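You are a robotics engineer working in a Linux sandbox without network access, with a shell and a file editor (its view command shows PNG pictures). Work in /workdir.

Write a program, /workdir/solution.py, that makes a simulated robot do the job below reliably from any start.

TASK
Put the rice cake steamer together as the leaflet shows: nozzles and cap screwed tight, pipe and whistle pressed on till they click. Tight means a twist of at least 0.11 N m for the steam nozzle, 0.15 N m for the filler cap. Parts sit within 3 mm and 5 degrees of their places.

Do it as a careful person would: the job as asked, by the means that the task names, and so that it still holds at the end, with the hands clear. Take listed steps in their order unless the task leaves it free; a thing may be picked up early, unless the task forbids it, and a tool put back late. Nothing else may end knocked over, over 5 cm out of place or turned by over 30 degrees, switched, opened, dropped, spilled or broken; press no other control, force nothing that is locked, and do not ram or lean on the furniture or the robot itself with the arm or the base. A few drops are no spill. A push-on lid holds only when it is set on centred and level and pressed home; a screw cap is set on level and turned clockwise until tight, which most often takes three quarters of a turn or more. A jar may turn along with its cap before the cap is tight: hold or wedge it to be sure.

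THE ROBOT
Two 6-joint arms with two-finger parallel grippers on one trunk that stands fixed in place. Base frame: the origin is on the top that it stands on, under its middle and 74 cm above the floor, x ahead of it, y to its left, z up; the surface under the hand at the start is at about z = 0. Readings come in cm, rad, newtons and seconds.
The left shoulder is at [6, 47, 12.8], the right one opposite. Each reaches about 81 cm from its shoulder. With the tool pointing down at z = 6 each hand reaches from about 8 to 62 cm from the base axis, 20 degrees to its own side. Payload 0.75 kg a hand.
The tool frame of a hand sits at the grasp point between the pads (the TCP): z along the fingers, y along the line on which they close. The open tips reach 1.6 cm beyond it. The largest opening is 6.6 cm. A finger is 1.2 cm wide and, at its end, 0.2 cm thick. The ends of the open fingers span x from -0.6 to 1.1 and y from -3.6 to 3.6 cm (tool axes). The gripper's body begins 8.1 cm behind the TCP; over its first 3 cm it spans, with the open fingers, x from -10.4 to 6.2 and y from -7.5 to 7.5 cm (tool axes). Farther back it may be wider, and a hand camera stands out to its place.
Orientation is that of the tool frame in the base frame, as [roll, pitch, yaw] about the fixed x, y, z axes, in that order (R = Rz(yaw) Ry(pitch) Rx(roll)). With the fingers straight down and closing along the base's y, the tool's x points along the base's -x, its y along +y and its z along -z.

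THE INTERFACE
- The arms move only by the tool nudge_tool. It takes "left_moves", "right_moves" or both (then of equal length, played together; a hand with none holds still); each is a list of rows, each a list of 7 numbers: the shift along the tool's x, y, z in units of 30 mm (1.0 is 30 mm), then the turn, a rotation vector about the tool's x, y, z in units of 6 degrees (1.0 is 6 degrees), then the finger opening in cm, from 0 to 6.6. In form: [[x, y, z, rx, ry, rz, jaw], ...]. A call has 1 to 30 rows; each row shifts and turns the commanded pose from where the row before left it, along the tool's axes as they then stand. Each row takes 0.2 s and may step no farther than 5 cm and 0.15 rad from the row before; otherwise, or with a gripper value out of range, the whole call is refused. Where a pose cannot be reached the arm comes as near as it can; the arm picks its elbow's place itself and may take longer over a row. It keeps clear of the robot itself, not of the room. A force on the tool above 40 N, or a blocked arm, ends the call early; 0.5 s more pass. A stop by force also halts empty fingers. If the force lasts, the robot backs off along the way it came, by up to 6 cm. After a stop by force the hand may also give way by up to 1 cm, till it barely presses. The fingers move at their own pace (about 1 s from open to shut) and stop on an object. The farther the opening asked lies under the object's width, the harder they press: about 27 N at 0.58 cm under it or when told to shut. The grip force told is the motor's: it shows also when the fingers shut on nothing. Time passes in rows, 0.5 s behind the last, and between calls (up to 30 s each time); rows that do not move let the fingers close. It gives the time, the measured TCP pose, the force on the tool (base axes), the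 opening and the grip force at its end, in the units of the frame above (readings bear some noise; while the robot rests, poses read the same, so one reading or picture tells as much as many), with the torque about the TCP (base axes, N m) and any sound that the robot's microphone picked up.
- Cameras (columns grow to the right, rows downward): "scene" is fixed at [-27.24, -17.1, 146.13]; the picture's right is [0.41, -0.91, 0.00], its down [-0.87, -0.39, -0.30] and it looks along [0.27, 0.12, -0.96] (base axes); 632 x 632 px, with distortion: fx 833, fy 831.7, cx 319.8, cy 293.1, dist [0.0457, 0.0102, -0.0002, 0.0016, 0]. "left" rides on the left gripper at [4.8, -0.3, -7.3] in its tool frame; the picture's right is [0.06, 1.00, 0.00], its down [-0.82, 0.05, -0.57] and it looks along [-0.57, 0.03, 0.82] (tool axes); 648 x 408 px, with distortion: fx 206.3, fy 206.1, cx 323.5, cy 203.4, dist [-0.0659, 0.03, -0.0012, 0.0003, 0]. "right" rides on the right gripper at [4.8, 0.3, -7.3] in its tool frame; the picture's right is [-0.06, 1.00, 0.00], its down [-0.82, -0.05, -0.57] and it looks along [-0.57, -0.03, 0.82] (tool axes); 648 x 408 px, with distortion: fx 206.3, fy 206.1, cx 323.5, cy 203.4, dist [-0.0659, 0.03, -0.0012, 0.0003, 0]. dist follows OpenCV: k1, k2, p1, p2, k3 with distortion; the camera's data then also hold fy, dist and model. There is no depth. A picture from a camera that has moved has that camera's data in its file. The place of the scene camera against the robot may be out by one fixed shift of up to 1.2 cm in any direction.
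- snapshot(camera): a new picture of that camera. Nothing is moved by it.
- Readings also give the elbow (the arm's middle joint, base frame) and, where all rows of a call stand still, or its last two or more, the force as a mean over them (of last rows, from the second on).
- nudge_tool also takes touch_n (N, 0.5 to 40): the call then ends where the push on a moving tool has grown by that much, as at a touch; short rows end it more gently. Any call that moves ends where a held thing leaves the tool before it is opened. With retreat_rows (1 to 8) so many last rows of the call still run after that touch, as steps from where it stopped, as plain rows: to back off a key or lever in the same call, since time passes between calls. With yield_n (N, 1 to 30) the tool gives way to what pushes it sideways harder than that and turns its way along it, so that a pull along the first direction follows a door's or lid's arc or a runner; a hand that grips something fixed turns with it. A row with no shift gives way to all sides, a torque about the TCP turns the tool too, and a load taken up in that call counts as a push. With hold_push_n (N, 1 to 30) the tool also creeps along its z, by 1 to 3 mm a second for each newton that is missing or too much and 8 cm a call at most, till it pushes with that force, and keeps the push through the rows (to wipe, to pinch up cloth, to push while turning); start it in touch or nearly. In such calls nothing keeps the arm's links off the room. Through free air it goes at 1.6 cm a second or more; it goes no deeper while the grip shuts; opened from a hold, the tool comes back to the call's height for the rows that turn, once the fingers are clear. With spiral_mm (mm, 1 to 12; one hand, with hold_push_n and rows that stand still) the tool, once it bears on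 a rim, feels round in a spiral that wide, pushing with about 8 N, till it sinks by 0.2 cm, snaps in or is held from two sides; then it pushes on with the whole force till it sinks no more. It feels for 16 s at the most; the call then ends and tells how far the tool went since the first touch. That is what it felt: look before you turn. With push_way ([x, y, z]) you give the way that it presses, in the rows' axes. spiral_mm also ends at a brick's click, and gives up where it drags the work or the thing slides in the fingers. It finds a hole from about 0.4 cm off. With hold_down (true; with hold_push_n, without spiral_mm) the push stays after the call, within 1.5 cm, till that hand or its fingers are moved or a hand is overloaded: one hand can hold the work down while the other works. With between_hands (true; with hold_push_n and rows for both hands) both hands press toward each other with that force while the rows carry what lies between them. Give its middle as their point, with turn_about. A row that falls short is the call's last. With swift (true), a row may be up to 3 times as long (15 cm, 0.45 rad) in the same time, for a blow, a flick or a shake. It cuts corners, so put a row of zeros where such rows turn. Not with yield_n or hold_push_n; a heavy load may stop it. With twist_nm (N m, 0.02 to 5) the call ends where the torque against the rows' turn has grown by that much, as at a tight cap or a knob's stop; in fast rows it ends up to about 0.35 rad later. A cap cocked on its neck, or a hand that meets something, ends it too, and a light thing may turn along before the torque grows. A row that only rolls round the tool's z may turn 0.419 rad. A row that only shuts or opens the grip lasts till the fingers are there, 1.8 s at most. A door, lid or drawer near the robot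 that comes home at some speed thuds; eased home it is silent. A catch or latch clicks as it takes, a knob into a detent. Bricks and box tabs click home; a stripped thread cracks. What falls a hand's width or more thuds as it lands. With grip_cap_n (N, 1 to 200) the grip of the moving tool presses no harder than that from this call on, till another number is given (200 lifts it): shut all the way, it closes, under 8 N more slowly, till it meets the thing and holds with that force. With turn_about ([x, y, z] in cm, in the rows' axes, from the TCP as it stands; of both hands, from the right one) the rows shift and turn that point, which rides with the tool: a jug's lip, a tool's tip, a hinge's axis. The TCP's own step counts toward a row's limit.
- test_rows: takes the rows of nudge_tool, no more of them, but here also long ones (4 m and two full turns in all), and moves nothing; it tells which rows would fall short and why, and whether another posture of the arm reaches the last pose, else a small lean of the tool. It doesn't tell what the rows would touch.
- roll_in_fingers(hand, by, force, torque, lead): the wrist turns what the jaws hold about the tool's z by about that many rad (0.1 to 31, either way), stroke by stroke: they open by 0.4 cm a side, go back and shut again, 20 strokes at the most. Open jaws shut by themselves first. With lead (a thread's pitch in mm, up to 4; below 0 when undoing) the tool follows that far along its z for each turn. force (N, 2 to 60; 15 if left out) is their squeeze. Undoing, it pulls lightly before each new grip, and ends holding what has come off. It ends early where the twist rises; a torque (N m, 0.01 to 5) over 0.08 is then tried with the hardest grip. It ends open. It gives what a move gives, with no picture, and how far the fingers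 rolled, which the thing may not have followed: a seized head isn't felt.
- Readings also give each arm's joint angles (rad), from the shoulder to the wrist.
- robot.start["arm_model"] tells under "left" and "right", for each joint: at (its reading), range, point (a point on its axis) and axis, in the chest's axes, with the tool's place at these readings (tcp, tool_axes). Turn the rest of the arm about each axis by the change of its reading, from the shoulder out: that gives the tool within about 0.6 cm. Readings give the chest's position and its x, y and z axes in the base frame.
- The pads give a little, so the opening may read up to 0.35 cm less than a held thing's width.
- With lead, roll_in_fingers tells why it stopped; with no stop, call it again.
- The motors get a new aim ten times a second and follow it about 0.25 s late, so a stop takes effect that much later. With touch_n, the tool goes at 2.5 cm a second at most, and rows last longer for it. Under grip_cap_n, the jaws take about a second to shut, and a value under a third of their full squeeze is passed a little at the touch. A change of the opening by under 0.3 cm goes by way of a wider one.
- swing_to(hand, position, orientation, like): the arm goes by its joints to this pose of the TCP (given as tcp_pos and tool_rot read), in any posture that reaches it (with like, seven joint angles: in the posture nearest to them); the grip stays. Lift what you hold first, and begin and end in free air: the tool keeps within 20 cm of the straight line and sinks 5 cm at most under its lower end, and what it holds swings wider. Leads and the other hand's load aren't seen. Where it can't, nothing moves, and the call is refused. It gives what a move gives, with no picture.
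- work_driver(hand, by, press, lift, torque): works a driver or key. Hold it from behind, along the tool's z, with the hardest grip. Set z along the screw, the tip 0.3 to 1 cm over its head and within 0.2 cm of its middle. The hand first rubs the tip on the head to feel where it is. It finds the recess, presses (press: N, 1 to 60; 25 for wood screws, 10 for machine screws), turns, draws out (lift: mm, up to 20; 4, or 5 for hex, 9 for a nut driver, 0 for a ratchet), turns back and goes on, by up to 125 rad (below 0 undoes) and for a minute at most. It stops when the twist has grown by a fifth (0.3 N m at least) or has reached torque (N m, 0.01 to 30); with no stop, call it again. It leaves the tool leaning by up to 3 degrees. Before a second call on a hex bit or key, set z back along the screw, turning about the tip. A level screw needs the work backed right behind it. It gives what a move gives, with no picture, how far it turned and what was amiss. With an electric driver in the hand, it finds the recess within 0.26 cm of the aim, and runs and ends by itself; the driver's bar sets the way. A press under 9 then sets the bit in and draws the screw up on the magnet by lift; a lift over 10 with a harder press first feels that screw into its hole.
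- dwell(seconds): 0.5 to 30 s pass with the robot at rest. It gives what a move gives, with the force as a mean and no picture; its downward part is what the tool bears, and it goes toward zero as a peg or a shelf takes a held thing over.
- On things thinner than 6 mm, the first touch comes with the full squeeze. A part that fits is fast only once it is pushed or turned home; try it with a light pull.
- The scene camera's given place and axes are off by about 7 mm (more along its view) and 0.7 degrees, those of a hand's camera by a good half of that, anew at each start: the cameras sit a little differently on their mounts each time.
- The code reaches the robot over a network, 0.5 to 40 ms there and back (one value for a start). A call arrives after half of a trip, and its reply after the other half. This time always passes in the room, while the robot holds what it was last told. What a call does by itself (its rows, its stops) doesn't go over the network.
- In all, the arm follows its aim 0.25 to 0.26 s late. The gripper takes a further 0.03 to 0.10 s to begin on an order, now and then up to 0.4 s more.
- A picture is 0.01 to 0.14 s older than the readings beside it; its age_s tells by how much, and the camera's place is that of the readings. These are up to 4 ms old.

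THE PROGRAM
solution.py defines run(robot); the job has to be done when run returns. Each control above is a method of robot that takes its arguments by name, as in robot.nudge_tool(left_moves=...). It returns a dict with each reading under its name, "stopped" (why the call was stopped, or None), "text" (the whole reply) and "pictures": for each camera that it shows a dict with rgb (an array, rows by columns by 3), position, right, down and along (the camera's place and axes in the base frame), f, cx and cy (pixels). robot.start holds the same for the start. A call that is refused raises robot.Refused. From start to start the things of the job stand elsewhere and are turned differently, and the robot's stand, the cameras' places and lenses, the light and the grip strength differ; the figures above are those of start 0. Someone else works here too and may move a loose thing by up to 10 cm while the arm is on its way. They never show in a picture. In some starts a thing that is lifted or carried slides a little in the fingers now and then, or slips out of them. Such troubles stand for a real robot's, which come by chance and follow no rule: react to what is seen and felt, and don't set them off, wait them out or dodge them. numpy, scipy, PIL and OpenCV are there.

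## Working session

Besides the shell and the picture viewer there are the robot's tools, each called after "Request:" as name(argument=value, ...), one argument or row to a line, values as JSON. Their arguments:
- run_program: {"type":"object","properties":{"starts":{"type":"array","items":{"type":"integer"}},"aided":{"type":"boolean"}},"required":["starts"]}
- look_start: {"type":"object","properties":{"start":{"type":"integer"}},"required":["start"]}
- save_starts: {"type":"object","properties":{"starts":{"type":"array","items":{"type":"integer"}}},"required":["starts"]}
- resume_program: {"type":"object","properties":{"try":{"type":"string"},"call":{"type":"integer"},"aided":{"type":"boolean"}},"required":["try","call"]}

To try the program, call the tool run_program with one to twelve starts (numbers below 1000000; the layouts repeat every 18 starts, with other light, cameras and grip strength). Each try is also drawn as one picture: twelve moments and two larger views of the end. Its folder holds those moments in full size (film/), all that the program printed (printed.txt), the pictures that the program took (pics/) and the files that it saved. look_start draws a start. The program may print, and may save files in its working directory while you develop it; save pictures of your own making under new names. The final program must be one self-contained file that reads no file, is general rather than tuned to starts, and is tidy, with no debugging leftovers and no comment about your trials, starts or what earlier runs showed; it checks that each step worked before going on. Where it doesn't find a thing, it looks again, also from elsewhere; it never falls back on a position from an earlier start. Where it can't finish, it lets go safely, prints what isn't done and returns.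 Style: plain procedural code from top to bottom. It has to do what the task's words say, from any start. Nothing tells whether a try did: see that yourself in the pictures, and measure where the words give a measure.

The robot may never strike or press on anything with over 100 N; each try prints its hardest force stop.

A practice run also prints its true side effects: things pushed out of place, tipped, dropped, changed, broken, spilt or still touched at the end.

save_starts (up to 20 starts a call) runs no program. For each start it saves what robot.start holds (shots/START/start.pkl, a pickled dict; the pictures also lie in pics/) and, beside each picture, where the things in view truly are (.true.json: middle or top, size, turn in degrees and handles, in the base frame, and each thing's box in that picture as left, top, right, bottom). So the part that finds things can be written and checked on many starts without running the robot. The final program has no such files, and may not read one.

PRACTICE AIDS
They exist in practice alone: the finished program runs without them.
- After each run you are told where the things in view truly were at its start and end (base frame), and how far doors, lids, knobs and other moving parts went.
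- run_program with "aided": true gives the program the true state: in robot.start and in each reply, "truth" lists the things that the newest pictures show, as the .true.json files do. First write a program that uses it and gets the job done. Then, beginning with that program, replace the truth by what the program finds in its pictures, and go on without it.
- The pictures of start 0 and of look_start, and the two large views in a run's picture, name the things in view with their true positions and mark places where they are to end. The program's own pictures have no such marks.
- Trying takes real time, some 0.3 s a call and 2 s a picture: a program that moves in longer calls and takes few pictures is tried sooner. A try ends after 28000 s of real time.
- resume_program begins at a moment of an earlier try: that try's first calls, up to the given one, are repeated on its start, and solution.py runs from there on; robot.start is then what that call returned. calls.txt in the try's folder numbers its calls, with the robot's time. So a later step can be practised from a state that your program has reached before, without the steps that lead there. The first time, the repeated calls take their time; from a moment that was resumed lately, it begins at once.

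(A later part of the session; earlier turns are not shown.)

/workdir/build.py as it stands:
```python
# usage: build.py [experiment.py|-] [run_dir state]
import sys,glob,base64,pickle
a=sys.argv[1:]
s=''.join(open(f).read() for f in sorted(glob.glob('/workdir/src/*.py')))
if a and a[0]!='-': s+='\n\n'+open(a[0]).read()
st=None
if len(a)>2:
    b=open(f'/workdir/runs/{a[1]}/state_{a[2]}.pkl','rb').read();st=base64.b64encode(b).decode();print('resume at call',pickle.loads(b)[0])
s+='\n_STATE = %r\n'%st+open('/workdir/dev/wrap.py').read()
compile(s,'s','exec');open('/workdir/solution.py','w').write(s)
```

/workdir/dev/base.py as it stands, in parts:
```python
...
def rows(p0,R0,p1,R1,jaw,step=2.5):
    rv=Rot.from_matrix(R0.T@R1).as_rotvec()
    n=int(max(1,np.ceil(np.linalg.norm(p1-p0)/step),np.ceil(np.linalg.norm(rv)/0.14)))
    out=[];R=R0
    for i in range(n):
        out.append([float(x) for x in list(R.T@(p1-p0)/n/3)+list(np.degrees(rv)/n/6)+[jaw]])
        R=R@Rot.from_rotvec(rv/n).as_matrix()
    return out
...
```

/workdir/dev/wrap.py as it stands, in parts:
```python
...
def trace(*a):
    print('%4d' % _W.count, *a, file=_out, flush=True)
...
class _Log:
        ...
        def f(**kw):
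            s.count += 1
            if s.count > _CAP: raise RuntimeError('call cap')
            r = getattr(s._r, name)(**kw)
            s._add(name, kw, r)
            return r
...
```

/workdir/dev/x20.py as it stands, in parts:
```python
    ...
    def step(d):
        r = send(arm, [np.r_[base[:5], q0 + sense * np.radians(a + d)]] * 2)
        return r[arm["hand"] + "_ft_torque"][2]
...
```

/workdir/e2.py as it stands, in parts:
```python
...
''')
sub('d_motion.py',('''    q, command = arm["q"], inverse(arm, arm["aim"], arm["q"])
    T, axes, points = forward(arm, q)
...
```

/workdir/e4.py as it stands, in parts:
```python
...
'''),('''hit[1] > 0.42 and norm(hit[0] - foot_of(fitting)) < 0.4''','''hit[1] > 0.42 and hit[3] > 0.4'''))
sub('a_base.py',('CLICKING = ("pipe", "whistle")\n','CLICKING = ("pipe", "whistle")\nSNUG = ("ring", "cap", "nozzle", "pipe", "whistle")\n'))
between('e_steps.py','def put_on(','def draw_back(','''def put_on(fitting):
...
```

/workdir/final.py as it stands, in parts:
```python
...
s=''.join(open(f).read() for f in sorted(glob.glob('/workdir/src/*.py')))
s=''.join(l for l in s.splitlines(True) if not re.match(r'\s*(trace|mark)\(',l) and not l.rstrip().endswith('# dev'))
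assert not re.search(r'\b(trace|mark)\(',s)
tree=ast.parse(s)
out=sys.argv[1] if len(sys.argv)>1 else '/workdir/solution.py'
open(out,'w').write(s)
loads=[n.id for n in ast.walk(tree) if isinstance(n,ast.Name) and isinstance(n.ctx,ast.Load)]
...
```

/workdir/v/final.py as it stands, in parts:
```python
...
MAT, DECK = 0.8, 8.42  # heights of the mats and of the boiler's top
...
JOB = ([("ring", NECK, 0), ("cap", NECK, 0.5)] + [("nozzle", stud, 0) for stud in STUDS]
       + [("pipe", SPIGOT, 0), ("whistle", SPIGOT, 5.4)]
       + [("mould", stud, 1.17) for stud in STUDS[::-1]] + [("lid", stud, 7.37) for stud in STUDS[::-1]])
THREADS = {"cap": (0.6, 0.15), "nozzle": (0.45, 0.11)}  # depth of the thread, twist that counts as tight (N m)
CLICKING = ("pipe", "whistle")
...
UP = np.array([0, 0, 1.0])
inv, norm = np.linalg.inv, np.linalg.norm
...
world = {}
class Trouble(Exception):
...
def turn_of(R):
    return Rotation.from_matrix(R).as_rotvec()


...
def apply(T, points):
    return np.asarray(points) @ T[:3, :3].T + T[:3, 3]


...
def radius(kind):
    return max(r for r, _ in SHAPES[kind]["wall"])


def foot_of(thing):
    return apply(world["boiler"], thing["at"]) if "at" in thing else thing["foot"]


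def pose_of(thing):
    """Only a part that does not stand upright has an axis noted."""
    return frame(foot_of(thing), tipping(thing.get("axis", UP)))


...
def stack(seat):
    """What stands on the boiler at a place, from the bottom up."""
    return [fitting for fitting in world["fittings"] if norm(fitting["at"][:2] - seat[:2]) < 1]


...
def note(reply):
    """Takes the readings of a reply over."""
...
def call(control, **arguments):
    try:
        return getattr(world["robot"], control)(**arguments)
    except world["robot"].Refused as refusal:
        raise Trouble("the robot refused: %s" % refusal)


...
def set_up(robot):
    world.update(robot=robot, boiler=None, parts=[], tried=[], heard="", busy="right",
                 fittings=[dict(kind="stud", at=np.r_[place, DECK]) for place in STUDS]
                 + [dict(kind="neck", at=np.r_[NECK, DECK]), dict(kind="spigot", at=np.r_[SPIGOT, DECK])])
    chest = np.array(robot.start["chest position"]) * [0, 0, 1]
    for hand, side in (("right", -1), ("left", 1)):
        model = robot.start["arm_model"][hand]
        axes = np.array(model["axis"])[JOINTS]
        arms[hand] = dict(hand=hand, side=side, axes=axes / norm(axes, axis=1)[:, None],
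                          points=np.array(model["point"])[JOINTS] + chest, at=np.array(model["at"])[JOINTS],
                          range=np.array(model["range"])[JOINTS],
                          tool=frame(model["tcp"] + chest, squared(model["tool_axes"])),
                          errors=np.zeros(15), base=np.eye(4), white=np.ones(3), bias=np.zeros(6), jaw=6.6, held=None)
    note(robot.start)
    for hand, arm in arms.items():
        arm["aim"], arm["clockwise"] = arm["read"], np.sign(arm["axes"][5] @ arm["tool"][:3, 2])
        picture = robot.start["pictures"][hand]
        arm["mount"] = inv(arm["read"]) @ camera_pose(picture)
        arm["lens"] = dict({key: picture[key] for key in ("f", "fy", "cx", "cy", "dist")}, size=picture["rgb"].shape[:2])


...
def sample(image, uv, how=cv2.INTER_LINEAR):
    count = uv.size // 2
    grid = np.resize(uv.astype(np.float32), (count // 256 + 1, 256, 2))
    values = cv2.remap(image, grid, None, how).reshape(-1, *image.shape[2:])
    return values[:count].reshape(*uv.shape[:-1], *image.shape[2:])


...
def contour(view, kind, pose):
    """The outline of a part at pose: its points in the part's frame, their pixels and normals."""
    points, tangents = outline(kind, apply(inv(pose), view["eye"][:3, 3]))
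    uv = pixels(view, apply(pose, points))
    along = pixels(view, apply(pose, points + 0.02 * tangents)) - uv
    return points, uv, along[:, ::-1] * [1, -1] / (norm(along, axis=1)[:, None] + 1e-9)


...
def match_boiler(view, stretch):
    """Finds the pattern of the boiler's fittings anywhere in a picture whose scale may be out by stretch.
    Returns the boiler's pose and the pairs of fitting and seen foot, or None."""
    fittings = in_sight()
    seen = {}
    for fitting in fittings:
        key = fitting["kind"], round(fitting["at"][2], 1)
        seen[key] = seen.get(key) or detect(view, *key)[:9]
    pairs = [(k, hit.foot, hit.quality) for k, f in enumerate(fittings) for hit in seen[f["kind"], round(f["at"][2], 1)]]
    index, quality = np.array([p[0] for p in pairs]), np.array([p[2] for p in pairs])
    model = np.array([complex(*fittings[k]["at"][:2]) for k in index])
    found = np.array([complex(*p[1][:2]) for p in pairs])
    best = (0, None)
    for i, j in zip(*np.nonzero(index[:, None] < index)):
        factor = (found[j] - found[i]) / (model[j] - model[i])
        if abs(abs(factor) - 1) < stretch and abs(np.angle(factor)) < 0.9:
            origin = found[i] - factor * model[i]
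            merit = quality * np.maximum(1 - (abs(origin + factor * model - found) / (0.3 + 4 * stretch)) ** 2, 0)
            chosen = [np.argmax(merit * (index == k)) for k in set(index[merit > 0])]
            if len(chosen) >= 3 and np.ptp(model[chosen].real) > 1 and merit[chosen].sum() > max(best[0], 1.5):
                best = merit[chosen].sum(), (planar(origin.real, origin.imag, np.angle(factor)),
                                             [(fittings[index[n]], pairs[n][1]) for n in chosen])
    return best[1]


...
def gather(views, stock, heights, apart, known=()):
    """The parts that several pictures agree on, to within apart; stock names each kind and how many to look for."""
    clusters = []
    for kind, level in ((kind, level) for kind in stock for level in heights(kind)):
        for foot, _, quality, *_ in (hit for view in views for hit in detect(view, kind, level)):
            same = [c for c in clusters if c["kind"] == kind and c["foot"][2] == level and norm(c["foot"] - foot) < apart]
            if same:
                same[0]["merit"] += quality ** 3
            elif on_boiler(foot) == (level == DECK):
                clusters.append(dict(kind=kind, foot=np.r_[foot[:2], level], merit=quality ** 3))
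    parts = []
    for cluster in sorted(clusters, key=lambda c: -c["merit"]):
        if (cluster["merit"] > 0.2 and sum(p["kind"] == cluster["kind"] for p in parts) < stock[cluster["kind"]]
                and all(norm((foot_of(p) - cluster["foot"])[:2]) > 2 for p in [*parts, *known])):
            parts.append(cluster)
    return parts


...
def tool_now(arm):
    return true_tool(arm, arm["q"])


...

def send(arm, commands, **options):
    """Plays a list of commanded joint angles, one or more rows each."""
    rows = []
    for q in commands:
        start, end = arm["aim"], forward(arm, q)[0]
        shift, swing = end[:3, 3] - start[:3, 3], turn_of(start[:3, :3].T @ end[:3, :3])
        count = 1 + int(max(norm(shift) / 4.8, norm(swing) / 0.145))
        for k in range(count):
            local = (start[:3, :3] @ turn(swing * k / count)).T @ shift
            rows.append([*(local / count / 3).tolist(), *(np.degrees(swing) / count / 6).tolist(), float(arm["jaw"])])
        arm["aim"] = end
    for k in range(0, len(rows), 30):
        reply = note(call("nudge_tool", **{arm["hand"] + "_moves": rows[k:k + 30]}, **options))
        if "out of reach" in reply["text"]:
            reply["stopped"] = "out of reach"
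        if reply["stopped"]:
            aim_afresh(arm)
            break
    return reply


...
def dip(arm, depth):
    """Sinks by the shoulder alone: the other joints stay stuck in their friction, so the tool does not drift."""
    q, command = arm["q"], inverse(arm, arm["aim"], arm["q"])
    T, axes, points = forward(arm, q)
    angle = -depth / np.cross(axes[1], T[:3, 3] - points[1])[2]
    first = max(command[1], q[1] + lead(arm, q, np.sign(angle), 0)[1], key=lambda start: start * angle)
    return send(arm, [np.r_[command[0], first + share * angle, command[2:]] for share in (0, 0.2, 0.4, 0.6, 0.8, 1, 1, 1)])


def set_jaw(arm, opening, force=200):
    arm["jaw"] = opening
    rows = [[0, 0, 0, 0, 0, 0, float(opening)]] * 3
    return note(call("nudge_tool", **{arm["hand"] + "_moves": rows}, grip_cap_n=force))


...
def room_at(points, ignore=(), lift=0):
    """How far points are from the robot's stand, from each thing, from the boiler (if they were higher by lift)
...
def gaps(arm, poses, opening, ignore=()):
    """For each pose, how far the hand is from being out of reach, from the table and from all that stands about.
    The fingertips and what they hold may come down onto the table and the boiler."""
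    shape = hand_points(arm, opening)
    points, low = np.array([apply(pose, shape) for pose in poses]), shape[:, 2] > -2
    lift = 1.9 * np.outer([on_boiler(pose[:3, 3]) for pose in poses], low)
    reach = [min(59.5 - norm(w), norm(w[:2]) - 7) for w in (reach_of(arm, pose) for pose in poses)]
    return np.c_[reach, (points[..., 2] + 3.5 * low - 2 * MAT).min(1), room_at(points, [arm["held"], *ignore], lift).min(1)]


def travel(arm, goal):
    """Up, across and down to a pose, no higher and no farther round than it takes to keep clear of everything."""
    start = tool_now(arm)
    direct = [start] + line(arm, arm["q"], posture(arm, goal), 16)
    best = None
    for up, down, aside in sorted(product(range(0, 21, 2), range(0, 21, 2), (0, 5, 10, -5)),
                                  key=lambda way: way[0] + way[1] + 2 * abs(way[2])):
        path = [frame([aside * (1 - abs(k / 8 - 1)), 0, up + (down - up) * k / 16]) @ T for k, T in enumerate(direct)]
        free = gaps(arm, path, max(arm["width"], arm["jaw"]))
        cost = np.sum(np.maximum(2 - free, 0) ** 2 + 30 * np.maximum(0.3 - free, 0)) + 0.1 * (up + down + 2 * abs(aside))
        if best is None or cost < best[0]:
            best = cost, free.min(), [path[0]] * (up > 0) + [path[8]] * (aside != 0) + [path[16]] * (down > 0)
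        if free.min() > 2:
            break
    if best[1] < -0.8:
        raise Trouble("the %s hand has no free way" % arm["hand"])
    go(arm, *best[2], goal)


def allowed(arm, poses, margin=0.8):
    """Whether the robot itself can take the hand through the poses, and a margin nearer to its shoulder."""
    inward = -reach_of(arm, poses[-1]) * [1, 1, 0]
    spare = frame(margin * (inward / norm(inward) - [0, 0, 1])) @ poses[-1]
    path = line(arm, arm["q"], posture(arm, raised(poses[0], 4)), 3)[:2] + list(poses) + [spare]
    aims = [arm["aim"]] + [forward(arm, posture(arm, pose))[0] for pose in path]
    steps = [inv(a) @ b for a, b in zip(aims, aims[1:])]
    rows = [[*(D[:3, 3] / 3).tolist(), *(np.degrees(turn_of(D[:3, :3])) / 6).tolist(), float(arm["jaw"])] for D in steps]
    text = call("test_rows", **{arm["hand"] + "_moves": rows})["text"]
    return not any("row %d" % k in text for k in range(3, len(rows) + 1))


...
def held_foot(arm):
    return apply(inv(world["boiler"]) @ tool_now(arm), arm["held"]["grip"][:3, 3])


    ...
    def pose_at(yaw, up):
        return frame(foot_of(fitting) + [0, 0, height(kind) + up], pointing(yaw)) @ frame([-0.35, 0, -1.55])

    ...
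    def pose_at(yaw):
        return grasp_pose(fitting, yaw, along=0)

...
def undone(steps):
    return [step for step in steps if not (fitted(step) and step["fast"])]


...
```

```bash
cd /workdir; sed -n 1,360p src/e_steps.py
```

```text
# ---------------------------------------------------------------- looking round

# Poses of the left hand to look from (x, y, z, yaw, lean); the right hand's are their mirror image.
MAT_VIEWS = [(24, 29, 22, 0, 0), (20, 30, 17, -50, 20), (20, 24, 20, -90, -15), (10, 24, 19, -90, -15),
             (7, 27, 18, -140, 0)]
BOILER_VIEWS = [(17, 4, 22, -90, 0), (16, -2, 19, -80, 0), (19, 0, 19, -45, 0), (17, 5, 19, 0, 0),
                (18, 5, 19, -135, 10), (15, 0, 19, -90, 25)]
WIDER_VIEWS = [(30, 40, 20, 0, 0), (28, 32, 20, -90, -10), (22, 38, 22, 40, 0), (14, 30, 22, -90, -20),
               (12, 16, 22, -90, -20), (25, 16, 24, -70, -20), (26, 4, 26, -80, -10), (12, 6, 26, -90, -10)]


def station(arm, x, y, z, yaw, lean=0):
    return frame([x, y * arm["side"], z], pointing(yaw * arm["side"], lean))


def park(arm):
    pose = station(arm, 24, 36, 26, -30)
    if world["boiler"] is None:
        move(arm, pose)
    else:
        travel(arm, pose)


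def take_over(arm):
    """Only one hand works at a time; the other waits out of the way."""
    if world["busy"] != arm["hand"]:
        park(arms[world["busy"]])
    world["busy"] = arm["hand"]


def survey(arm):
    """Calibrates an arm, and finds the boiler and the parts on that arm's side."""
    known = world["boiler"]
    take_over(arm)
    for extra in (0, 2, 4):
        views = []
        for place in MAT_VIEWS + BOILER_VIEWS:
            move(arm, raised(station(arm, *place), extra))
            views.append(look(arm))
        parts = solve_survey(arm, views[:len(MAT_VIEWS)], views[len(MAT_VIEWS):], STOCK[arm["hand"]])
        if parts is not None:
            if known is not None and norm((known - world["boiler"])[:2, 3]) < 4:
                arm["base"], world["boiler"] = known @ inv(world["boiler"]), known
                for part in parts:
                    part["foot"] = apply(arm["base"], part["foot"])
            world["parts"] += parts
            trace("survey", [(p["kind"], p["foot"][:2].round(1).tolist()) for p in parts])
            return
    raise Trouble("the boiler was not found")


def tour(arm, places):
    """Pictures from those of the places that the hand can get to, lifted clear of all that stands about."""
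    take_over(arm)
    if not arm["held"]:
        arm["jaw"] = 6.6
    for place in places:
        poses = (raised(station(arm, *place), up) for up in range(0, 13, 2))
        pose = next((pose for pose in poses if gaps(arm, [pose, raised(pose, -2)], 6.6).min() > 2), None)
        if pose is not None and allowed(arm, [pose]):
            travel(arm, pose)
            yield look(arm)


def fittings_seen(view):
    """The things on the boiler that show about where they should be, each with its foot as seen."""
    return [(fitting, hit.foot) for fitting in in_sight() if norm(foot_of(fitting) - view["eye"][:3, 3]) < 28
            for hit in [locate(view, fitting["kind"], foot_of(fitting), 1)] if hit and hit.quality > 0.42]


def track_boiler(view, seat=None):
    """Corrects the boiler's pose from what shows on it, mainly from the thing at the seat.
    Returns how many things were seen, whether that one was, and how far the seat has shifted."""
    pairs = fittings_seen(view)
    if not pairs:
        return 0, False, np.inf
    model, seen = np.array([(complex(*foot_of(fitting)[:2]), complex(*foot[:2])) for fitting, foot in pairs]).T
    weights = np.array([10 if seat is not None and norm((fitting["at"] - seat)[:2]) < 1 else 1 for fitting, _ in pairs])
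    trace("  boiler", ["%s%.2f%+.2fj" % ("*" * int(w > 1), (b - a).real, (b - a).imag) for a, b, w in zip(model, seen, weights)])
    a, b = np.average(model, weights=weights), np.average(seen, weights=weights)
    angle = np.angle(np.vdot(model - a, weights * (seen - b)) + 10)
    origin = b - np.exp(1j * angle) * a
    world["boiler"] = planar(origin.real, origin.imag, angle) @ world["boiler"]
    return len(model), weights.max() > 1, abs(b - a)


def find_boiler(arm):
    """Looks at the boiler from several places until the pictures agree on where it stands. Returns them."""
    views, poses = [], [world["boiler"]]
    for view in tour(arm, BOILER_VIEWS + WIDER_VIEWS):
        match = match_boiler(view, 0.03)
        views, poses, counts = views + [view], poses + ([match[0]] if match else []), []
        for pose in poses:
            world["boiler"] = pose
            counts.append(sum(len(fittings_seen(view)) for view in views))
        agreed = len(views) > 1 and max(counts) > 5
        world["boiler"] = poses[np.argmax(counts) if agreed else 0]
        if agreed:
            track_boiler(max(views, key=lambda view: len(fittings_seen(view))))
            trace("boiler found again", (poses[0] - world["boiler"])[:2, 3], counts)
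            return views
    raise Trouble("the boiler was not found")


def missing(hand):
    """How many parts of each kind from that hand's side are neither on the boiler nor at a known place."""
    known = [thing.get("part", thing["kind"]) for thing in world["parts"] + world["fittings"]]
    return {kind: count - known.count(kind) for kind, count in STOCK[hand].items() if count > known.count(kind)}


def nearest_arm(thing):
    """The arm that gets straight down onto a thing best; the one at work keeps it if there is little in it."""
    above = frame(middle_of(thing) + [0, 0, 5], pointing(0))
    return min(arms.values(), key=lambda arm: (norm(reach_of(arm, above)) > 57,
               norm(foot_of(thing) - arm["points"][1]) - 8 * (arm["hand"] == world["busy"])))


def close_ups(thing):
    """Pictures of a thing from several sides."""
    arm = nearest_arm(thing)
    above = middle_of(thing) * [1, arm["side"], 1] + [0, 0, height(thing["kind"]) / 2 + 6]
    return tour(arm, [(*(above + pointing(yaw) @ [back, 0, 0]), yaw, lean) for yaw, lean, back
                      in ((-90, 20, 2), (-50, 20, 2), (-130, 10, 2), (0, 10, 0), (-70, 40, 3), (-140, 20, 7))])


def search(views, kind, least):
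    """Looks into the places where a part of a kind seems to be, and notes the best find of at least that merit."""
    standing = gather(views, {kind: 2}, levels, 0.5, world["parts"] + world["fittings"])
    finds = []
    for place in [middle_of(part) for part in standing] + list(suspects(views, kind)[:25]):
        finds.append(examine(views, kind, place))
        if finds[-1]["merit"] > 0.62:
            break
    for part in sorted(finds, key=lambda part: -part["merit"])[:2]:
        trace("  suspect", kind, middle_of(part), part.get("axis"), "%.2f" % part["merit"], "of", len(finds))
        if part["merit"] > 0.45 and (part["merit"] <= 0.62 or "axis" in part or part["foot"][2] not in levels(kind)):
            world["parts"].append(part)
            nearer = list(close_ups(part))
            forget(part)
            part = examine(nearer + views, kind, middle_of(part))
        if part["merit"] > least:
            trace("found", kind, middle_of(part), part.get("axis"), "%.2f" % part["merit"])
            world["parts"].append(part)
            return True
    return False


def take_stock(hand):
    """Checks the places of the loose parts on one side, and searches ever more widely for those that are gone."""
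    arm, other = arms[hand], arms["left" if hand == "right" else "right"]
    views = list(tour(arm, MAT_VIEWS))
    for part in [part for part in world["parts"] if part["kind"] in STOCK[hand]]:
        hits = [hit for hit in (locate(view, part["kind"], part["foot"], 0.6) for view in views) if hit]
        if "axis" not in part and sum(hit.quality ** 3 for hit in hits) > 0.2:
            part["foot"] = max(hits, key=lambda hit: hit.quality).foot
        else:
            forget(part)
    trace("stock: missing", missing(hand))
    for arm, places, least in ((arm, [], 0.52), (arm, WIDER_VIEWS, 0.5), (other, WIDER_VIEWS[4:] + MAT_VIEWS, 0.46)):
        if missing(hand):
            views += tour(arm, places)
        for kind, count in missing(hand).items():
            while count and search(views, kind, least):
                count -= 1


def forget(part):
    world["parts"] = [other for other in world["parts"] if other is not part]


# ---------------------------------------------------------------- picking up

LEANS, STEEP_LEANS = (0, 15, 25, -15, 35, -25), (45, 55, 65, 75, -65, -75, -55, 85, -85, -45, -35)


def on_rib(part):
    return part["kind"] == "ring" and "axis" not in part and MAT + 0.4 < part["foot"][2] < DECK - 1


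def slanted(part, lean):
    """Whether the hand comes and goes along its fingers rather than straight down and up."""
    return "axis" in part or lean not in LEANS


def grasp_pose(part, yaw, lean=0, back=0, along=0.35):
    """yaw and lean count from the part's axis. along: where that axis crosses the ends of the pads, on the tool's x."""
    r, tip, _ = GRIPS[part["kind"]]
    tip = -0.1 if on_rib(part) else tip + 0.5 * np.sin(np.radians(abs(lean)))
    past = np.sign(lean) * min(0.35, 0.3 * r) * (lean not in LEANS)
    pose = pose_of(part) @ frame(pointing(yaw) @ [-past, 0, -tip], pointing(yaw, lean)) @ frame([-along, 0, -1.55])
    return pose @ frame([0, 0, -back]) if slanted(part, lean) else raised(pose, back)


def opening_for(kind):
    return 2 * GRIPS[kind][0] + 1.2


def clearance(kind):
    """How far the fingers must rise from their grip to be clear of the part."""
    return height(kind) - GRIPS[kind][1] + 1.5


def reaches(arm, kind, foot, lean):
    """Whether the hand gets a part to a place at that lean without stretching."""
    way = foot - arm["points"][1]
    pose = grasp_pose(dict(kind=kind, foot=foot + [0, 0, 4]), np.degrees(np.arctan2(way[1], way[0])), abs(lean))
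    return norm(reach_of(arm, pose)) < 57


def grasp_yaw(arm, part, lean, margin):
    """The best yaw for a grasp that keeps the fingertips off what the part rests on and has not failed before."""
    kind, yaws = part["kind"], YAWS
    if on_rib(part):
        places = np.array([p["foot"][:2] for p in world["parts"] if p["kind"] in STOCK["right"]])
        row = np.linalg.eigh(np.cov(places.T))[1][:, 1]
        yaws = yaws[abs(np.cos(np.radians(yaws)) * row[0] + np.sin(np.radians(yaws)) * row[1]) < 0.72]
    elif "axis" in part:
        tips = np.vstack([finger(side, opening_for(kind)) for side in (-1, 1)])
        lowest = lowest_point(kind, pose_of(part))
        yaws = [yaw for yaw in yaws if apply(grasp_pose(part, yaw, lean), tips)[:, 2].min() > lowest]
    yaws = [yaw for yaw in yaws if all(norm(grasp_pose(part, yaw, lean) - pose) > 0.6 for pose in world["tried"])]
    return best_yaw(arm, lambda yaw: [grasp_pose(part, yaw, lean, back) for back in (clearance(kind) + 1.5, 0)],
                    opening_for(kind), [part], yaws, margin)


def spare_spots(kind):
    """Free spots on the boiler to set a part down on, those that lie best for both hands first."""
    spots = [np.array([x, y, DECK]) for x in (3.5, 0.5) for y in np.arange(-10.5, 11, 1.5)]
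    spots = [spot for spot in spots
             if all(norm((apply(world["boiler"], spot) - foot_of(thing))[:2]) > radius(kind) + radius(thing["kind"]) + 1.5
                    for thing in world["fittings"] + world["parts"])]
    return sorted(spots, key=lambda spot: abs(apply(world["boiler"], spot)[1]))


def fetch(kind, seat):
    """Picks up a part of a kind so that the hand can take it to its seat, by way of a spare spot if need be."""
    parts = sorted((part for part in world["parts"] if part["kind"] == kind),
                   key=lambda part: (part["foot"][2] < DECK - 1, "axis" not in part, -part["foot"][0]))
    for margin, goal, part in product((0.8, 0.2), [seat] + spare_spots(kind)[:1], parts):
        either_end = kind in TUBES and part.get("axis", UP)[2] < 0.3
        for lean, arm, _ in product(LEANS + STEEP_LEANS * ("axis" in part or margin < 0.5), arms.values(),
                                    range(1 + either_end)):
            if either_end:
                part.update(foot=part["foot"] + height(kind) * part["axis"], axis=-part["axis"])
            if reaches(arm, kind, part["foot"], lean) and reaches(arm, kind, apply(world["boiler"], goal), lean):
                yaw = grasp_yaw(arm, part, lean, margin)
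                if yaw is not None:
                    return pick(arm, part, yaw, lean)
    world["tried"] = []
    raise Trouble("no %s was found within reach" % kind)


def pick(arm, part, yaw, lean):
    kind, askew = part["kind"], "axis" in part
    trace("pick", kind, part["foot"].round(1), part.get("axis"), arm["hand"], "yaw", yaw, "lean", lean)
    take_over(arm)
    world["tried"].append(grasp_pose(part, yaw, lean))
    arm["jaw"] = opening_for(kind)
    travel(arm, grasp_pose(part, yaw, lean, clearance(kind) + 3.5))
    for back, leeway, precision in ((clearance(kind), 0.7, (0.15, 0.3)), (0, 0.3, (0.08, 0.12))):
        hit = locate(look(arm), kind, part["foot"], axis=part.get("axis"))
        trace("  seen", hit and (hit.foot - part["foot"], hit.axis, np.round(hit[2:], 2)))
        if hit is None or norm(hit.foot - part["foot"]) > leeway * (1 + slanted(part, lean)):
            raise Trouble("the %s is not where it was" % kind)
        part.update(dict(foot=hit.foot, axis=hit.axis) if askew else dict(foot=hit.foot))
        settle(arm, grasp_pose(part, yaw, lean, back), *precision)
    set_jaw(arm, 0, GRIPS[kind][2])
    if not grips(arm, kind):
        raise Trouble("the fingers did not close on the %s" % kind)
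    part.update(grip=inv(tool_now(arm)) @ pose_of(part), quality=0)
    arm["held"], world["tried"] = part, []
    if slanted(part, lean):
        go(arm, raised(tool_now(arm), 2), raised(tool_now(arm), 2) @ frame([0, 0, -4]), pace=1)
    else:
        go(arm, raised(tool_now(arm), 3), pace=1)
    measure_grip(arm, look(arm), pushed=askew)


def grips(arm, kind):
    return abs(arm["width"] + 0.1 - 2 * GRIPS[kind][0]) < 0.3


def measure_grip(arm, view, pushed=False):
    """Measures how the held part sits in the fingers. It may have slid down, or been pushed up and swung."""
    part = arm["held"]
    kind, slack = part["kind"], np.array([0.1, 0.1, 0.1, 0.025, 0.02, 0])
    known, pads = view["tool"] @ part["grip"], view["tool"] @ frame([0.35, 0, 1])
    pose, quality, _ = fit([view], kind, known, slack, WIDE)
    slides, swings = -np.arange(0.4, max(clearance(kind) - 1.5, 1.3), 0.4), np.linspace(-0.5, 0.5, 11)
    likely = product((-0.4, 0, 0.4, 0.8), swings[3:8]) if pushed else product(slides, [0])
    for share, changes in ((0.88, likely), (0.7, product(np.r_[slides, 0:2.1:0.4], swings))):
        for rise, swing in changes if quality < share * max(0.48, part["quality"]) else []:
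            guess = raised(pads @ frame([0, 0, 0], turn([0, swing, 0])) @ inv(pads) @ known, rise)
            other, merit, _ = fit([view], kind, guess, slack, WIDE)
            merit -= 0.03 + 0.05 * abs(rise) + 0.3 * abs(swing)
            if merit > quality:
                pose, quality = other, merit
    grip = inv(view["tool"]) @ pose
    trace("  grip", grip[:3, 3] - part["grip"][:3, 3], np.degrees(grip[:2, 2] - part["grip"][:2, 2]).round(1), "q %.2f w %.2f" % (quality, arm["width"]))
    if quality < 0.3 or not grips(arm, kind):
        raise Trouble("the %s does not sit in the fingers" % kind)
    part.update(grip=grip, quality=quality)


# ---------------------------------------------------------------- putting on

def holding_pose(part, seat, yaw, up=0):
    """The tool pose that has the held part upright, so far above a place on the boiler."""
    R = tipping(pointing(yaw) @ part["grip"][:3, 2]).T @ pointing(yaw)
    return frame(apply(world["boiler"], seat) + [0, 0, up] - R @ part["grip"][:3, 3], R)


def held_foot(arm):
    return apply(inv(world["boiler"]) @ tool_now(arm), arm["held"]["grip"][:3, 3])


def entry_height(seat):
    """How far above its seat a part meets the end of what it goes onto."""
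    return max([seat[2]] + [thing["at"][2] + height(thing["kind"]) for thing in stack(seat)]) - seat[2]


def past_held(arm, view):
    blot(view, hull(arm["held"]["kind"], view["tool"] @ arm["held"]["grip"]))
    return view


def viewing_shift(arm, seat):
    """The shift of the hand from above a seat, in its own axes, that best shows what stands there."""
    above = holding_pose(arm["held"], seat, 0, entry_height(seat) + 3)

    def merit(shift):
        view = past_held(arm, view_from(arm, frame(shift) @ above, arm["width"]))
        free = [sample(view["free"], contour(view, thing["kind"], pose_of(thing))[1]).mean() for thing in stack(seat)[-1:]]
        return min(free + [0.97]) - 0.025 * norm(shift)

    return frame(above[:3, :3].T @ max(product(range(-10, 7), (0, 2, 4, 6), (0, 3)), key=merit))


def carry(arm, seat):
    """Brings the held part to above a place on the boiler. Returns the hand's yaw, or None if it has no room there."""
    part, below, entry = arm["held"], stack(seat), entry_height(seat)
    aside, yaws = viewing_shift(arm, seat), YAWS

    def viewing(yaw):
        return holding_pose(part, seat, yaw, entry + 3) @ aside

    for attempt in range(5):
        yaw = best_yaw(arm, lambda yaw: [holding_pose(part, seat, yaw, entry + 2), viewing(yaw),
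                                         holding_pose(part, seat, yaw)], arm["width"] + 1, below, yaws)
        if yaw is None:
            return None
        travel(arm, viewing(yaw))
        view = look(arm)
        measure_grip(arm, view)
        count, seen, shift = track_boiler(past_held(arm, view), seat)
        if count == 0 and (below or not attempt):
            find_boiler(arm)
        elif count == 0 or shift < 0.5 and (seen or count > 2 or not below or attempt > 1):
```

```bash
cd /workdir; sed -n 361,700p src/e_steps.py
```

```text
            go(arm, holding_pose(part, seat, yaw, entry + 2), pace=1.5)
            return yaw
        if below and not seen and attempt < 2:
            yaws = yaws[abs(yaws - yaw) > 20]
    raise Trouble("the place of the %s is not in sight" % part["kind"])


def hover(arm, seat, yaw, pushed=False):
    """Centres the held part just above what it is to go onto."""
    for _ in range(3):
        pose = holding_pose(arm["held"], seat, yaw, entry_height(seat) + 0.5)
        settle(arm, pose, 0.06, 0.15)
        measure_grip(arm, look(arm), pushed)
        if norm((holding_pose(arm["held"], seat, yaw, entry_height(seat) + 0.5) - pose)[:3, 3]) < 0.07:
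            return


def engage(arm, seat, yaw):
    """Gets a snug part over the end of what it goes onto; where it bears on a rim, it feels round for the way."""
    part, entry = arm["held"], entry_height(seat)

    def entered():
        return held_foot(arm)[2] < seat[2] + max(entry - 0.36, 0.25)

    for _ in range(3):
        before = held_foot(arm) - seat
        dip(arm, held_foot(arm)[2] - seat[2] - max(entry - 0.75, -0.2))
        trace("  dip", before, held_foot(arm) - seat, "entry %.2f" % entry, world["heard"])
        if not entered():
            down = (-tool_now(arm)[2, :3]).tolist()
            note(call("nudge_tool", **{arm["hand"] + "_moves": [[0] * 7] * 3}, hold_push_n=3, spiral_mm=3, push_way=down))
            aim_afresh(arm)
            if not clicked():
                measure_grip(arm, look(arm), pushed=True)
            trace("  spiral", held_foot(arm) - seat, world["heard"])
        if entered() or clicked():
            return
        go(arm, holding_pose(part, seat, yaw, entry + 1), pace=0.6)
        hover(arm, seat, yaw, pushed=True)
    raise Trouble("the %s does not go on" % part["kind"])


def lower(arm, seat, yaw):
    """Lowers the held part onto a seat; one that clicks is pressed as hard as the grip allows."""
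    part = arm["held"]
    kind = part["kind"]
    clicks = kind in CLICKING and bool(stack(seat))
    hover(arm, seat, yaw)
    world["heard"] = ""
    if kind in SNUG and stack(seat):
        engage(arm, seat, yaw)
    tips = apply(holding_pose(part, seat, yaw), finger(1, arm["width"]))[:, 2].min()
    up = max(-0.15, DECK + 0.15 - tips)
    for push in (1, 4, 8) if clicks else (1,):
        if not clicked():
            go(arm, holding_pose(part, seat, yaw, up), pace=0.3, push=push)
            trace("  push", push, held_foot(arm) - seat, world["heard"])
    if clicks and clicked():
        return
    measure_grip(arm, look(arm), pushed=True)
    tilt = norm((tool_now(arm) @ part["grip"])[:2, 2])
    trace("  lowered", held_foot(arm) - seat, "to %.2f tilt %.2f" % (up, tilt), world["heard"])
    if held_foot(arm)[2] > seat[2] + max(up, 0) + (0.7 if clicks else 0.35) or tilt > 0.12:
        raise Trouble("the %s did not go home" % kind)


def clicked():
    return "snap" in world["heard"] or "click" in world["heard"]


def press(fitting):
    """Presses on the top of a part with the fingertips, ever harder until it clicks."""
    kind, seat = fitting["kind"], fitting["seat"]
    arm = nearest_arm(fitting)

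    def pose_at(yaw, up):
        return frame(foot_of(fitting) + [0, 0, height(kind) + up], pointing(yaw)) @ frame([-0.35, 0, -1.55])

    take_over(arm)
    yaw = best_yaw(arm, lambda yaw: [pose_at(yaw, 3), pose_at(yaw, 0)], 1, stack(seat), YAWS)
    if yaw is None:
        raise Trouble("the hand has no room to press the %s" % kind)
    arm["jaw"] = 3
    travel(arm, pose_at(yaw, 3))
    track_boiler(look(arm), seat)
    set_jaw(arm, 2 * SHAPES[kind]["bore"])
    settle(arm, pose_at(yaw, 1.1), 0.05, 0.15)
    world["heard"] = ""
    for depth in (1.5, 0.5, 0.5, 0.4, 0.4):
        reply = dip(arm, depth)
        trace("  press", (tool_now(arm) - pose_at(yaw, 0))[:3, 3], reply[arm["hand"] + "_contact_force"], world["heard"])
        if clicked():
            break
    go(arm, pose_at(yaw, 3), pace=0.8)
    if not clicked():
        raise Trouble("the %s did not click" % kind)


def let_go(arm):
    part = arm["held"]
    part["foot"] = apply(tool_now(arm), part["grip"][:3, 3])
    part.pop("axis", None)
    set_jaw(arm, opening_for(part["kind"]))
    arm["held"] = None
    go(arm, raised(tool_now(arm), clearance(part["kind"]) + 1), pace=1.2)


def shows(view, fitting):
    hit = locate(view, fitting["kind"], foot_of(fitting), 1)
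    trace("  sits", fitting["kind"], hit and ((hit.foot - foot_of(fitting))[:2], np.round(hit[2:], 2)))
    return bool(hit) and hit.quality > 0.42 and hit.colour > 0.4


def sits(fitting, views):
    """Whether one of the pictures shows the fitting at its place, or else a new one from close by."""
    return any(shows(view, fitting) for view in chain(views, close_ups(fitting)))


def put_on(step):
    """Gets a part onto its seat, setting it down for a new grip first if the hand cannot get there as it holds it."""
    kind = step["part"]
    seat = step["at"] = step["seat"] + [0, 0, THREADS[kind][0] if kind in THREADS else 0]
    for _ in range(2):
        if not arms[world["busy"]]["held"]:
            fetch(kind, seat)
        arm = arms[world["busy"]]
        part = arm["held"]
        for goal in [seat] + spare_spots(kind):
            yaw = carry(arm, goal)
            if yaw is not None:
                break
        else:
            raise Trouble("the hand has no room at the place of the %s" % kind)
        lower(arm, goal, yaw)
        let_go(arm)
        if goal is seat:
            step.update(turned=0, fast=clicked() if kind in CLICKING else kind not in THREADS)
            placed = kind in CLICKING and step["fast"] or sits(step, [look(arm)])
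            forget(part)
            if placed:
                return world["fittings"].append(step)
            break
        part["foot"][2] = DECK
    raise Trouble("the %s does not show at its place" % kind)


def draw_back(kind):
    """After a trouble: draws back, with the part only if the fingers really have it."""
    arm = arms[world["busy"]]
    if arm["held"]:
        set_jaw(arm, 0, GRIPS[kind][2])
        if not grips(arm, kind):
            forget(arm["held"])
            arm["held"] = None
    if not arm["held"]:
        set_jaw(arm, min(6.6, max(arm["width"] + 0.6, opening_for(kind))))
    up = next((up for up in (5, 3, 1) if norm(reach_of(arm, raised(tool_now(arm), up))) < 59.5), 0)
    move(arm, raised(tool_now(arm), up), pace=1)


# ---------------------------------------------------------------- screwing

STROKE, THREAD = 180, 1080  # degrees that the wrist turns at a time, and that a thread takes


def stroke(arm, pose, fitting):
    """Turns a gripped part clockwise by up to a stroke. Returns whether it has come down onto its seat."""
    kind, seat, start, q = fitting["kind"], fitting["seat"], arm["q"][5], posture(arm, pose)
    first = fitting["turned"] == 0
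    way = np.sign(posture(arm, raised(pose, -0.5)) - q) * [0, 1, 0, 0, 0, 0] * first
    rolls = start + arm["clockwise"] * np.radians(np.r_[np.arange(9, STROKE, 9), STROKE, STROKE])
    reply = send(arm, [np.r_[(q + lead(arm, q, way, 2 * first))[:5], roll] for roll in rolls], twist_nm=0.1)
    fitting["turned"] += np.degrees(arm["q"][5] - start) * arm["clockwise"]
    fitting["at"] = seat + [0, 0, THREADS[kind][0] * max(0, 1 - fitting["turned"] / THREAD)]
    seen, quality, _ = fit([look(arm)], kind, frame(foot_of(fitting)), np.array([0.2, 0.2, 0.3, 0.02, 0.02, 0]), WIDE)
    trace("  stroke %.0f" % fitting["turned"], apply(inv(world["boiler"]), seen[:3, 3]) - seat, "q %.2f" % quality, reply[arm["hand"] + "_ft_torque"][2], world["heard"])
    if quality > 0.45:
        world["boiler"] = frame((seen[:3, 3] - foot_of(fitting)) * [0.7, 0.7, 0]) @ world["boiler"]
    down = seen[2, 3] < seat[2] + 0.2 or fitting["turned"] > 0.9 * THREAD
    return bool(reply["stopped"] and down) or fitting["turned"] > 1.06 * THREAD


def nip(arm, torque):
    """Turns a gripped part on by small steps. Returns whether its twist has risen well over the given one."""
    command, start = inverse(arm, arm["aim"], arm["q"]), tool_now(arm)
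    for _ in range(25):
        command[5] += arm["clockwise"] * np.radians(2)
        twist = send(arm, [command] * 2)[arm["hand"] + "_ft_torque"][2]
        if norm((tool_now(arm) - start)[:3, 3]) > 0.3:
            break
        if twist > torque + 0.17:  # the wrist's own friction shows in the reading
            trace("  nip", _, twist, world["heard"])
            return True
    trace("  nip FAILED", _, twist, (tool_now(arm) - start)[:3, 3])
    return False


def screw(fitting):
    """Turns a part that rests on its thread until it is down on its seat and resists."""
    kind, seat = fitting["kind"], fitting["seat"]
    arm = nearest_arm(fitting)

    def pose_at(yaw):
        return grasp_pose(fitting, yaw, along=0)

    take_over(arm)
    yaw = best_yaw(arm, lambda yaw: [raised(pose_at(yaw), 4)] + [pose_at(yaw - d) for d in range(0, STROKE + 1, 30)],
                   opening_for(kind), stack(seat), YAWS)
    if yaw is None:
        raise Trouble("the hand has no room to turn the %s" % kind)
    arm["jaw"] = opening_for(kind)
    travel(arm, raised(pose_at(yaw), clearance(kind) + 1))
    if track_boiler(look(arm), seat)[0] == 0:
        raise Trouble("the %s is not in sight" % kind)
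    seated = False
    for _ in range(16):
        settle(arm, pose_at(yaw), 0.08, 0.15)
        set_jaw(arm, 0, 25 if seated else 18)
        if not grips(arm, kind):
            raise Trouble("the fingers did not close on the %s" % kind)
        tight = seated and nip(arm, THREADS[kind][1])
        seated = not seated and stroke(arm, pose_at(yaw), fitting)
        set_jaw(arm, opening_for(kind))
        if tight:
            fitting["at"] = seat
            go(arm, raised(tool_now(arm), clearance(kind) + 1), pace=1.2)
            return
    raise Trouble("the %s does not get tight" % kind)


# ---------------------------------------------------------------- the job

def fitted(step):
    return any(fitting is step for fitting in world["fittings"])


def undone(steps):
    return [step for step in steps if not (fitted(step) and step["fast"])]


def unfit(step):
    world["fittings"] = [fitting for fitting in world["fittings"] if fitting is not step]


def inspect(arm):
    """Looks the boiler over. Moulds and lids, which only stand on it, count as lost where they do not show."""
    views = find_boiler(arm)
    for fitting in in_sight():
        while fitting["kind"] in STOCK["left"] and not sits(fitting, views):
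            trace("LOST", fitting["kind"], fitting["at"])
            unfit(fitting)
            fitting = stack(fitting["at"])[-1]


def recover(step):
    """After a trouble: finds out anew where the boiler is, and whether the part is in the hand, in place or loose."""
    kind = step["part"]
    hand, arm = "left" if kind in STOCK["left"] else "right", arms[world["busy"]]
    draw_back(kind)
    if not arm["held"]:
        inspect(arm)
        placed = (fitted(step) or kind in missing(hand)) and sits(step, [])
        unfit(step)
        if placed:
            world["fittings"].append(step)
        if missing(hand) or not placed:
            take_stock(hand)


def assemble(steps):
    """Does the first step that is not done, over and over, until a last look shows all parts in place."""
    step, troubles, troubled = steps[0], 0, False
    while troubles < 10:
        try:
            if troubled:
                recover(step)
                troubled = False
            if not undone(steps):
                inspect(arms[world["busy"]])
                if not undone(steps):
                    return
                take_stock("left")
            step = undone(steps)[0]
            mark("s%d" % (len(steps) - len(undone(steps))))
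            if not fitted(step):
                put_on(step)
            if not step["fast"]:
                (screw if step["part"] in THREADS else press)(step)
                step["fast"] = True
            troubles = max(troubles - 2, 0)
        except Trouble as trouble:
            print("Trouble:", trouble)
            trace("TROUBLE", trouble)
            troubles, troubled = troubles + 1, True
    raise Trouble("the %s could not be put on" % step["part"])


def withdraw():
    """Sets down what the hand still holds, and takes the hand away."""
    arm = arms[world["busy"]]
    try:
        if arm["held"]:
            draw_back(arm["held"]["kind"])
        for spot in spare_spots(arm["held"]["kind"]) if arm["held"] else []:
            yaw = carry(arm, spot)
            if yaw is not None:
                lower(arm, spot, yaw)
                let_go(arm)
                break
    except Trouble as trouble:
        print("The part could not be set down properly:", trouble)
    try:
        set_jaw(arm, min(6.6, arm["width"] + 1))
        arm["held"] = None
        park(arm)
    except Trouble as trouble:
        print("The hand could not be withdrawn:", trouble)


def run(robot):
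    set_up(robot)
    steps = [dict(part=kind, kind="ringed neck" if kind == "ring" else kind, seat=np.r_[place, DECK + level],
                  at=np.r_[place, DECK + level], turned=0, fast=kind not in (*THREADS, *CLICKING)) for kind, place, level in JOB]
    try:
        for arm in arms.values():
            aim_afresh(arm)
            park(arm)
        for hand in ("left", "right"):
            survey(arms[hand])
        for hand in ("right", "left"):
            if missing(hand):
                take_stock(hand)
        assemble(steps)
    except Trouble as trouble:
        print("Stopped: %s. Not done: %s." % (trouble, ", ".join(step["part"] for step in undone(steps)) or "nothing"))
        trace("GAVE UP", trouble)
    withdraw()
```

```bash
cd /workdir; cp -r src src_v5; cat > e5.py <<'EOF'
from dev.ed import *
sub('a_base.py',
('''        arm["lens"] = dict({key: picture[key] for key in ("f", "fy", "cx", "cy", "dist")}, size=picture["rgb"].shape[:2])
''','''        arm["lens"] = {key: picture[key] for key in ("f", "fy", "cx", "cy", "dist")}
        arm["lens"]["size"] = picture["rgb"].shape[:2]
'''))
sub('c_calib.py',
('''    pairs = [(k, hit.foot, hit.quality) for k, f in enumerate(fittings) for hit in seen[f["kind"], round(f["at"][2], 1)]]
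''','''    pairs = [(k, hit.foot, hit.quality) for k, fitting in enumerate(fittings)
             for hit in seen[fitting["kind"], round(fitting["at"][2], 1)]]
'''),
('''            same = [c for c in clusters if c["kind"] == kind and c["foot"][2] == level and norm(c["foot"] - foot) < apart]
''','''            same = [c for c in clusters if (c["kind"], c["foot"][2]) == (kind, level) and norm(c["foot"] - foot) < apart]
'''))
sub('c_calib.py',
('''            same = [c for c in clusters if (c["kind"], c["foot"][2]) == (kind, level) and norm(c["foot"] - foot) < apart]
''','''            same = [cluster for cluster in clusters
                    if (cluster["kind"], cluster["foot"][2]) == (kind, level) and norm(cluster["foot"] - foot) < apart]
'''))
sub('d_motion.py',
('''    return send(arm, [np.r_[command[0], first + share * angle, command[2:]] for share in (0, 0.2, 0.4, 0.6, 0.8, 1, 1, 1)])
''','''    send(arm, [np.r_[command[0], first + share * angle, command[2:]] for share in (0, 0.2, 0.4, 0.6, 0.8, 1, 1, 1)])
'''),
('''    return np.c_[reach, (points[..., 2] + 3.5 * low - 2 * MAT).min(1), room_at(points, [arm["held"], *ignore], lift).min(1)]
''','''    table = (points[..., 2] + 3.5 * low - 2 * MAT).min(1)
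    return np.c_[reach, table, room_at(points, [arm["held"], *ignore], lift).min(1)]
'''),
('''        cost = np.sum(np.maximum(2 - free, 0) ** 2 + 30 * np.maximum(0.3 - free, 0)) + 0.1 * (up + down + 2 * abs(aside))
''','''        detour = up + down + 2 * abs(aside)
        cost = np.sum(np.maximum(2 - free, 0) ** 2 + 30 * np.maximum(0.3 - free, 0)) + 0.1 * detour
'''),
('''    rows = [[*(D[:3, 3] / 3).tolist(), *(np.degrees(turn_of(D[:3, :3])) / 6).tolist(), float(arm["jaw"])] for D in steps]
''','''    rows = [row(arm, step[:3, 3], turn_of(step[:3, :3])) for step in steps]
'''),
('''            rows.append([*(local / count / 3).tolist(), *(np.degrees(swing) / count / 6).tolist(), float(arm["jaw"])])
''','''            rows.append(row(arm, local / count, swing / count))
'''),
('''def send(arm, commands, **options):
''','''def row(arm, shift, swing):
    """A shift (cm) and a turn (rad) of the tool in the units of nudge_tool."""
    return [*(shift / 3).tolist(), *(np.degrees(swing) / 6).tolist(), float(arm["jaw"])]


def send(arm, commands, **options):
'''),
('''    rows = [[0, 0, 0, 0, 0, 0, float(opening)]] * 3
    return note(call("nudge_tool", **{arm["hand"] + "_moves": rows}, grip_cap_n=force))
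''','''    rows = [row(arm, np.zeros(3), np.zeros(3))] * 3
    note(call("nudge_tool", **{arm["hand"] + "_moves": rows}, grip_cap_n=force))
'''))
sub('e_steps.py',
('''    spots = [spot for spot in spots
             if all(norm((apply(world["boiler"], spot) - foot_of(thing))[:2]) > radius(kind) + radius(thing["kind"]) + 1.5
                    for thing in world["fittings"] + world["parts"])]
''','''    for thing in world["fittings"] + world["parts"]:
        apart = radius(kind) + radius(thing["kind"]) + 1.5
        spots = [spot for spot in spots if norm((apply(world["boiler"], spot) - foot_of(thing))[:2]) > apart]
'''),
('''        free = [sample(view["free"], contour(view, thing["kind"], pose_of(thing))[1]).mean() for thing in stack(seat)[-1:]]
''','''        free = [sample(view["free"], contour(view, thing["kind"], pose_of(thing))[1]).mean()
                for thing in stack(seat)[-1:]]
'''),
('''        before = held_foot(arm) - seat
''','''        before = held_foot(arm) - seat  # dev
'''),
('''            note(call("nudge_tool", **{arm["hand"] + "_moves": [[0] * 7] * 3}, hold_push_n=3, spiral_mm=3, push_way=down))
''','''            still = {arm["hand"] + "_moves": [[0] * 7] * 3}
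            note(call("nudge_tool", **still, hold_push_n=3, spiral_mm=3, push_way=down))
'''),
('''        reply = dip(arm, depth)
        trace("  press", (tool_now(arm) - pose_at(yaw, 0))[:3, 3], reply[arm["hand"] + "_contact_force"], world["heard"])
''','''        dip(arm, depth)
        trace("  press", (tool_now(arm) - pose_at(yaw, 0))[:3, 3], world["heard"])
'''),
('''    steps = [dict(part=kind, kind="ringed neck" if kind == "ring" else kind, seat=np.r_[place, DECK + level],
                  at=np.r_[place, DECK + level], turned=0, fast=kind not in (*THREADS, *CLICKING)) for kind, place, level in JOB]
''','''    steps = [dict(part=kind, kind="ringed neck" if kind == "ring" else kind, seat=np.r_[place, DECK + level],
                  at=np.r_[place, DECK + level], turned=0, fast=kind not in (*THREADS, *CLICKING))
             for kind, place, level in JOB]
'''),
('''    except Trouble as trouble:
        print("Stopped: %s. Not done: %s." % (trouble, ", ".join(step["part"] for step in undone(steps)) or "nothing"))
        trace("GAVE UP", trouble)
''','''    except Exception as trouble:
        print("Stopped: %s. Not done: %s." % (trouble, ", ".join(step["part"] for step in undone(steps)) or "nothing"))
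        trace("GAVE UP" if isinstance(trouble, Trouble) else "CRASH", __import__("traceback").format_exc()[-500:])
'''))
EOF
python3 e5.py && python3 final.py /tmp/sol_check.py; grep -n "set_jaw(\|dip(" src/*.py; cat dev/x_job_drops.py; cat sum.py
```

```text
1536 lines; over 120: []
src/d_motion.py:125:def dip(arm, depth):
src/d_motion.py:134:def set_jaw(arm, opening, force=200):
src/e_steps.py:269:    set_jaw(arm, 0, GRIPS[kind][2])
src/e_steps.py:388:        dip(arm, held_foot(arm)[2] - seat[2] - max(entry - 0.75, -0.2))
src/e_steps.py:448:    set_jaw(arm, 2 * SHAPES[kind]["bore"])
src/e_steps.py:452:        dip(arm, depth)
src/e_steps.py:465:    set_jaw(arm, opening_for(part["kind"]))
src/e_steps.py:513:        set_jaw(arm, 0, GRIPS[kind][2])
src/e_steps.py:518:        set_jaw(arm, min(6.6, max(arm["width"] + 0.6, opening_for(kind))))
src/e_steps.py:580:        set_jaw(arm, 0, 25 if seated else 18)
src/e_steps.py:585:        set_jaw(arm, opening_for(kind))
src/e_steps.py:675:        set_jaw(arm, min(6.6, arm["width"] + 1))
_rng = np.random.default_rng()
_drop = {}
_call0 = call
def call(control, **arguments):
    "dev only: opens the jaws part of the way through a carry"
    if control == "nudge_tool" and _drop.get("rows") is not None:
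        for key in ("left_moves", "right_moves"):
            if key in arguments:
                arm, rows = arms[key[:-6]], arguments[key]
                k = _drop["rows"] = min(_drop["rows"], max(len(rows) - 4, 0))
                arm["jaw"] = min(6.6, arm["width"] + 1.5)
                arguments[key] = [r[:6] + [float(arm["jaw"])] if i >= k else r for i, r in enumerate(rows)]
                trace("DROP", arm["held"]["kind"], "row", k, "of", len(rows))
                _drop["rows"] = None
    return _call0(control, **arguments)
_carry0, _assemble0 = carry, assemble
_plan = {}
def carry(arm, seat):
    kind = arm["held"]["kind"]
    _plan[kind] = _plan.get(kind, 0) - 1
    if _plan[kind] == 0:
        _drop["rows"] = int(_rng.integers(4, 13))
    return _carry0(arm, seat)
def assemble(steps):
    for kind in _rng.choice(["ring", "cap", "nozzle", "pipe", "whistle"], 1):
        _plan[str(kind)] = int(_rng.integers(1, 1 + STOCK["right"][kind]))
    _plan.update(mould=int(_rng.integers(1, 5)), lid=int(_rng.integers(1, 5)))
    trace("PLAN", _plan)
    while steps:
        try:
            return _assemble0(steps)
        except Trouble as t:
            trace("GAVE UP", t)
            bad = undone(steps)[0]
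            withdraw()
            world["lost"] = world.get("lost", []) + [bad["part"]]
            steps = [s for s in steps if s not in [] and (fitted(s) and s["fast"] or norm(s["seat"][:2] - bad["seat"][:2]) > 1)]
            for hand in STOCK:
                if bad["part"] in STOCK[hand]:
                    STOCK[hand][bad["part"]] -= 1
# summary of the last batch: troubles and outliers only
import sys,glob,os,re
runs=sorted(os.listdir('runs'));b=sys.argv[1] if len(sys.argv)>1 else runs[-1][:3]
for d in [r for r in runs if r.startswith(b)]:
    L=open(f'runs/{d}/trace.txt').read().split('\n');step='-';out=[]
    for l in L:
        m=re.search(r'mark (\w+)',l)
        if m: step=m.group(1)
        if re.search('TROUBLE|GAVE|CRASH|END|stock|LOST|unsettled|Error|spiral|press',l) or 'STOPPED' in l and 'torque grew' not in l: out.append(step+' '+l.strip()[:130])
    print(d,'|',' '.join("/".join(l.split()[2:4]) for l in L if " nip " in l));print('\n'.join('    '+o for o in out[:int(sys.argv[2]) if len(sys.argv)>2 else 10]))
```

```bash
cd /workdir; python3 build.py dev/x_job_drops.py; tail -n 45 solution.py | head -5
```

```text
_STATE = None


# ---- development wrapper ----
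import pickle as _pk, time as _tm, base64 as _b64
```

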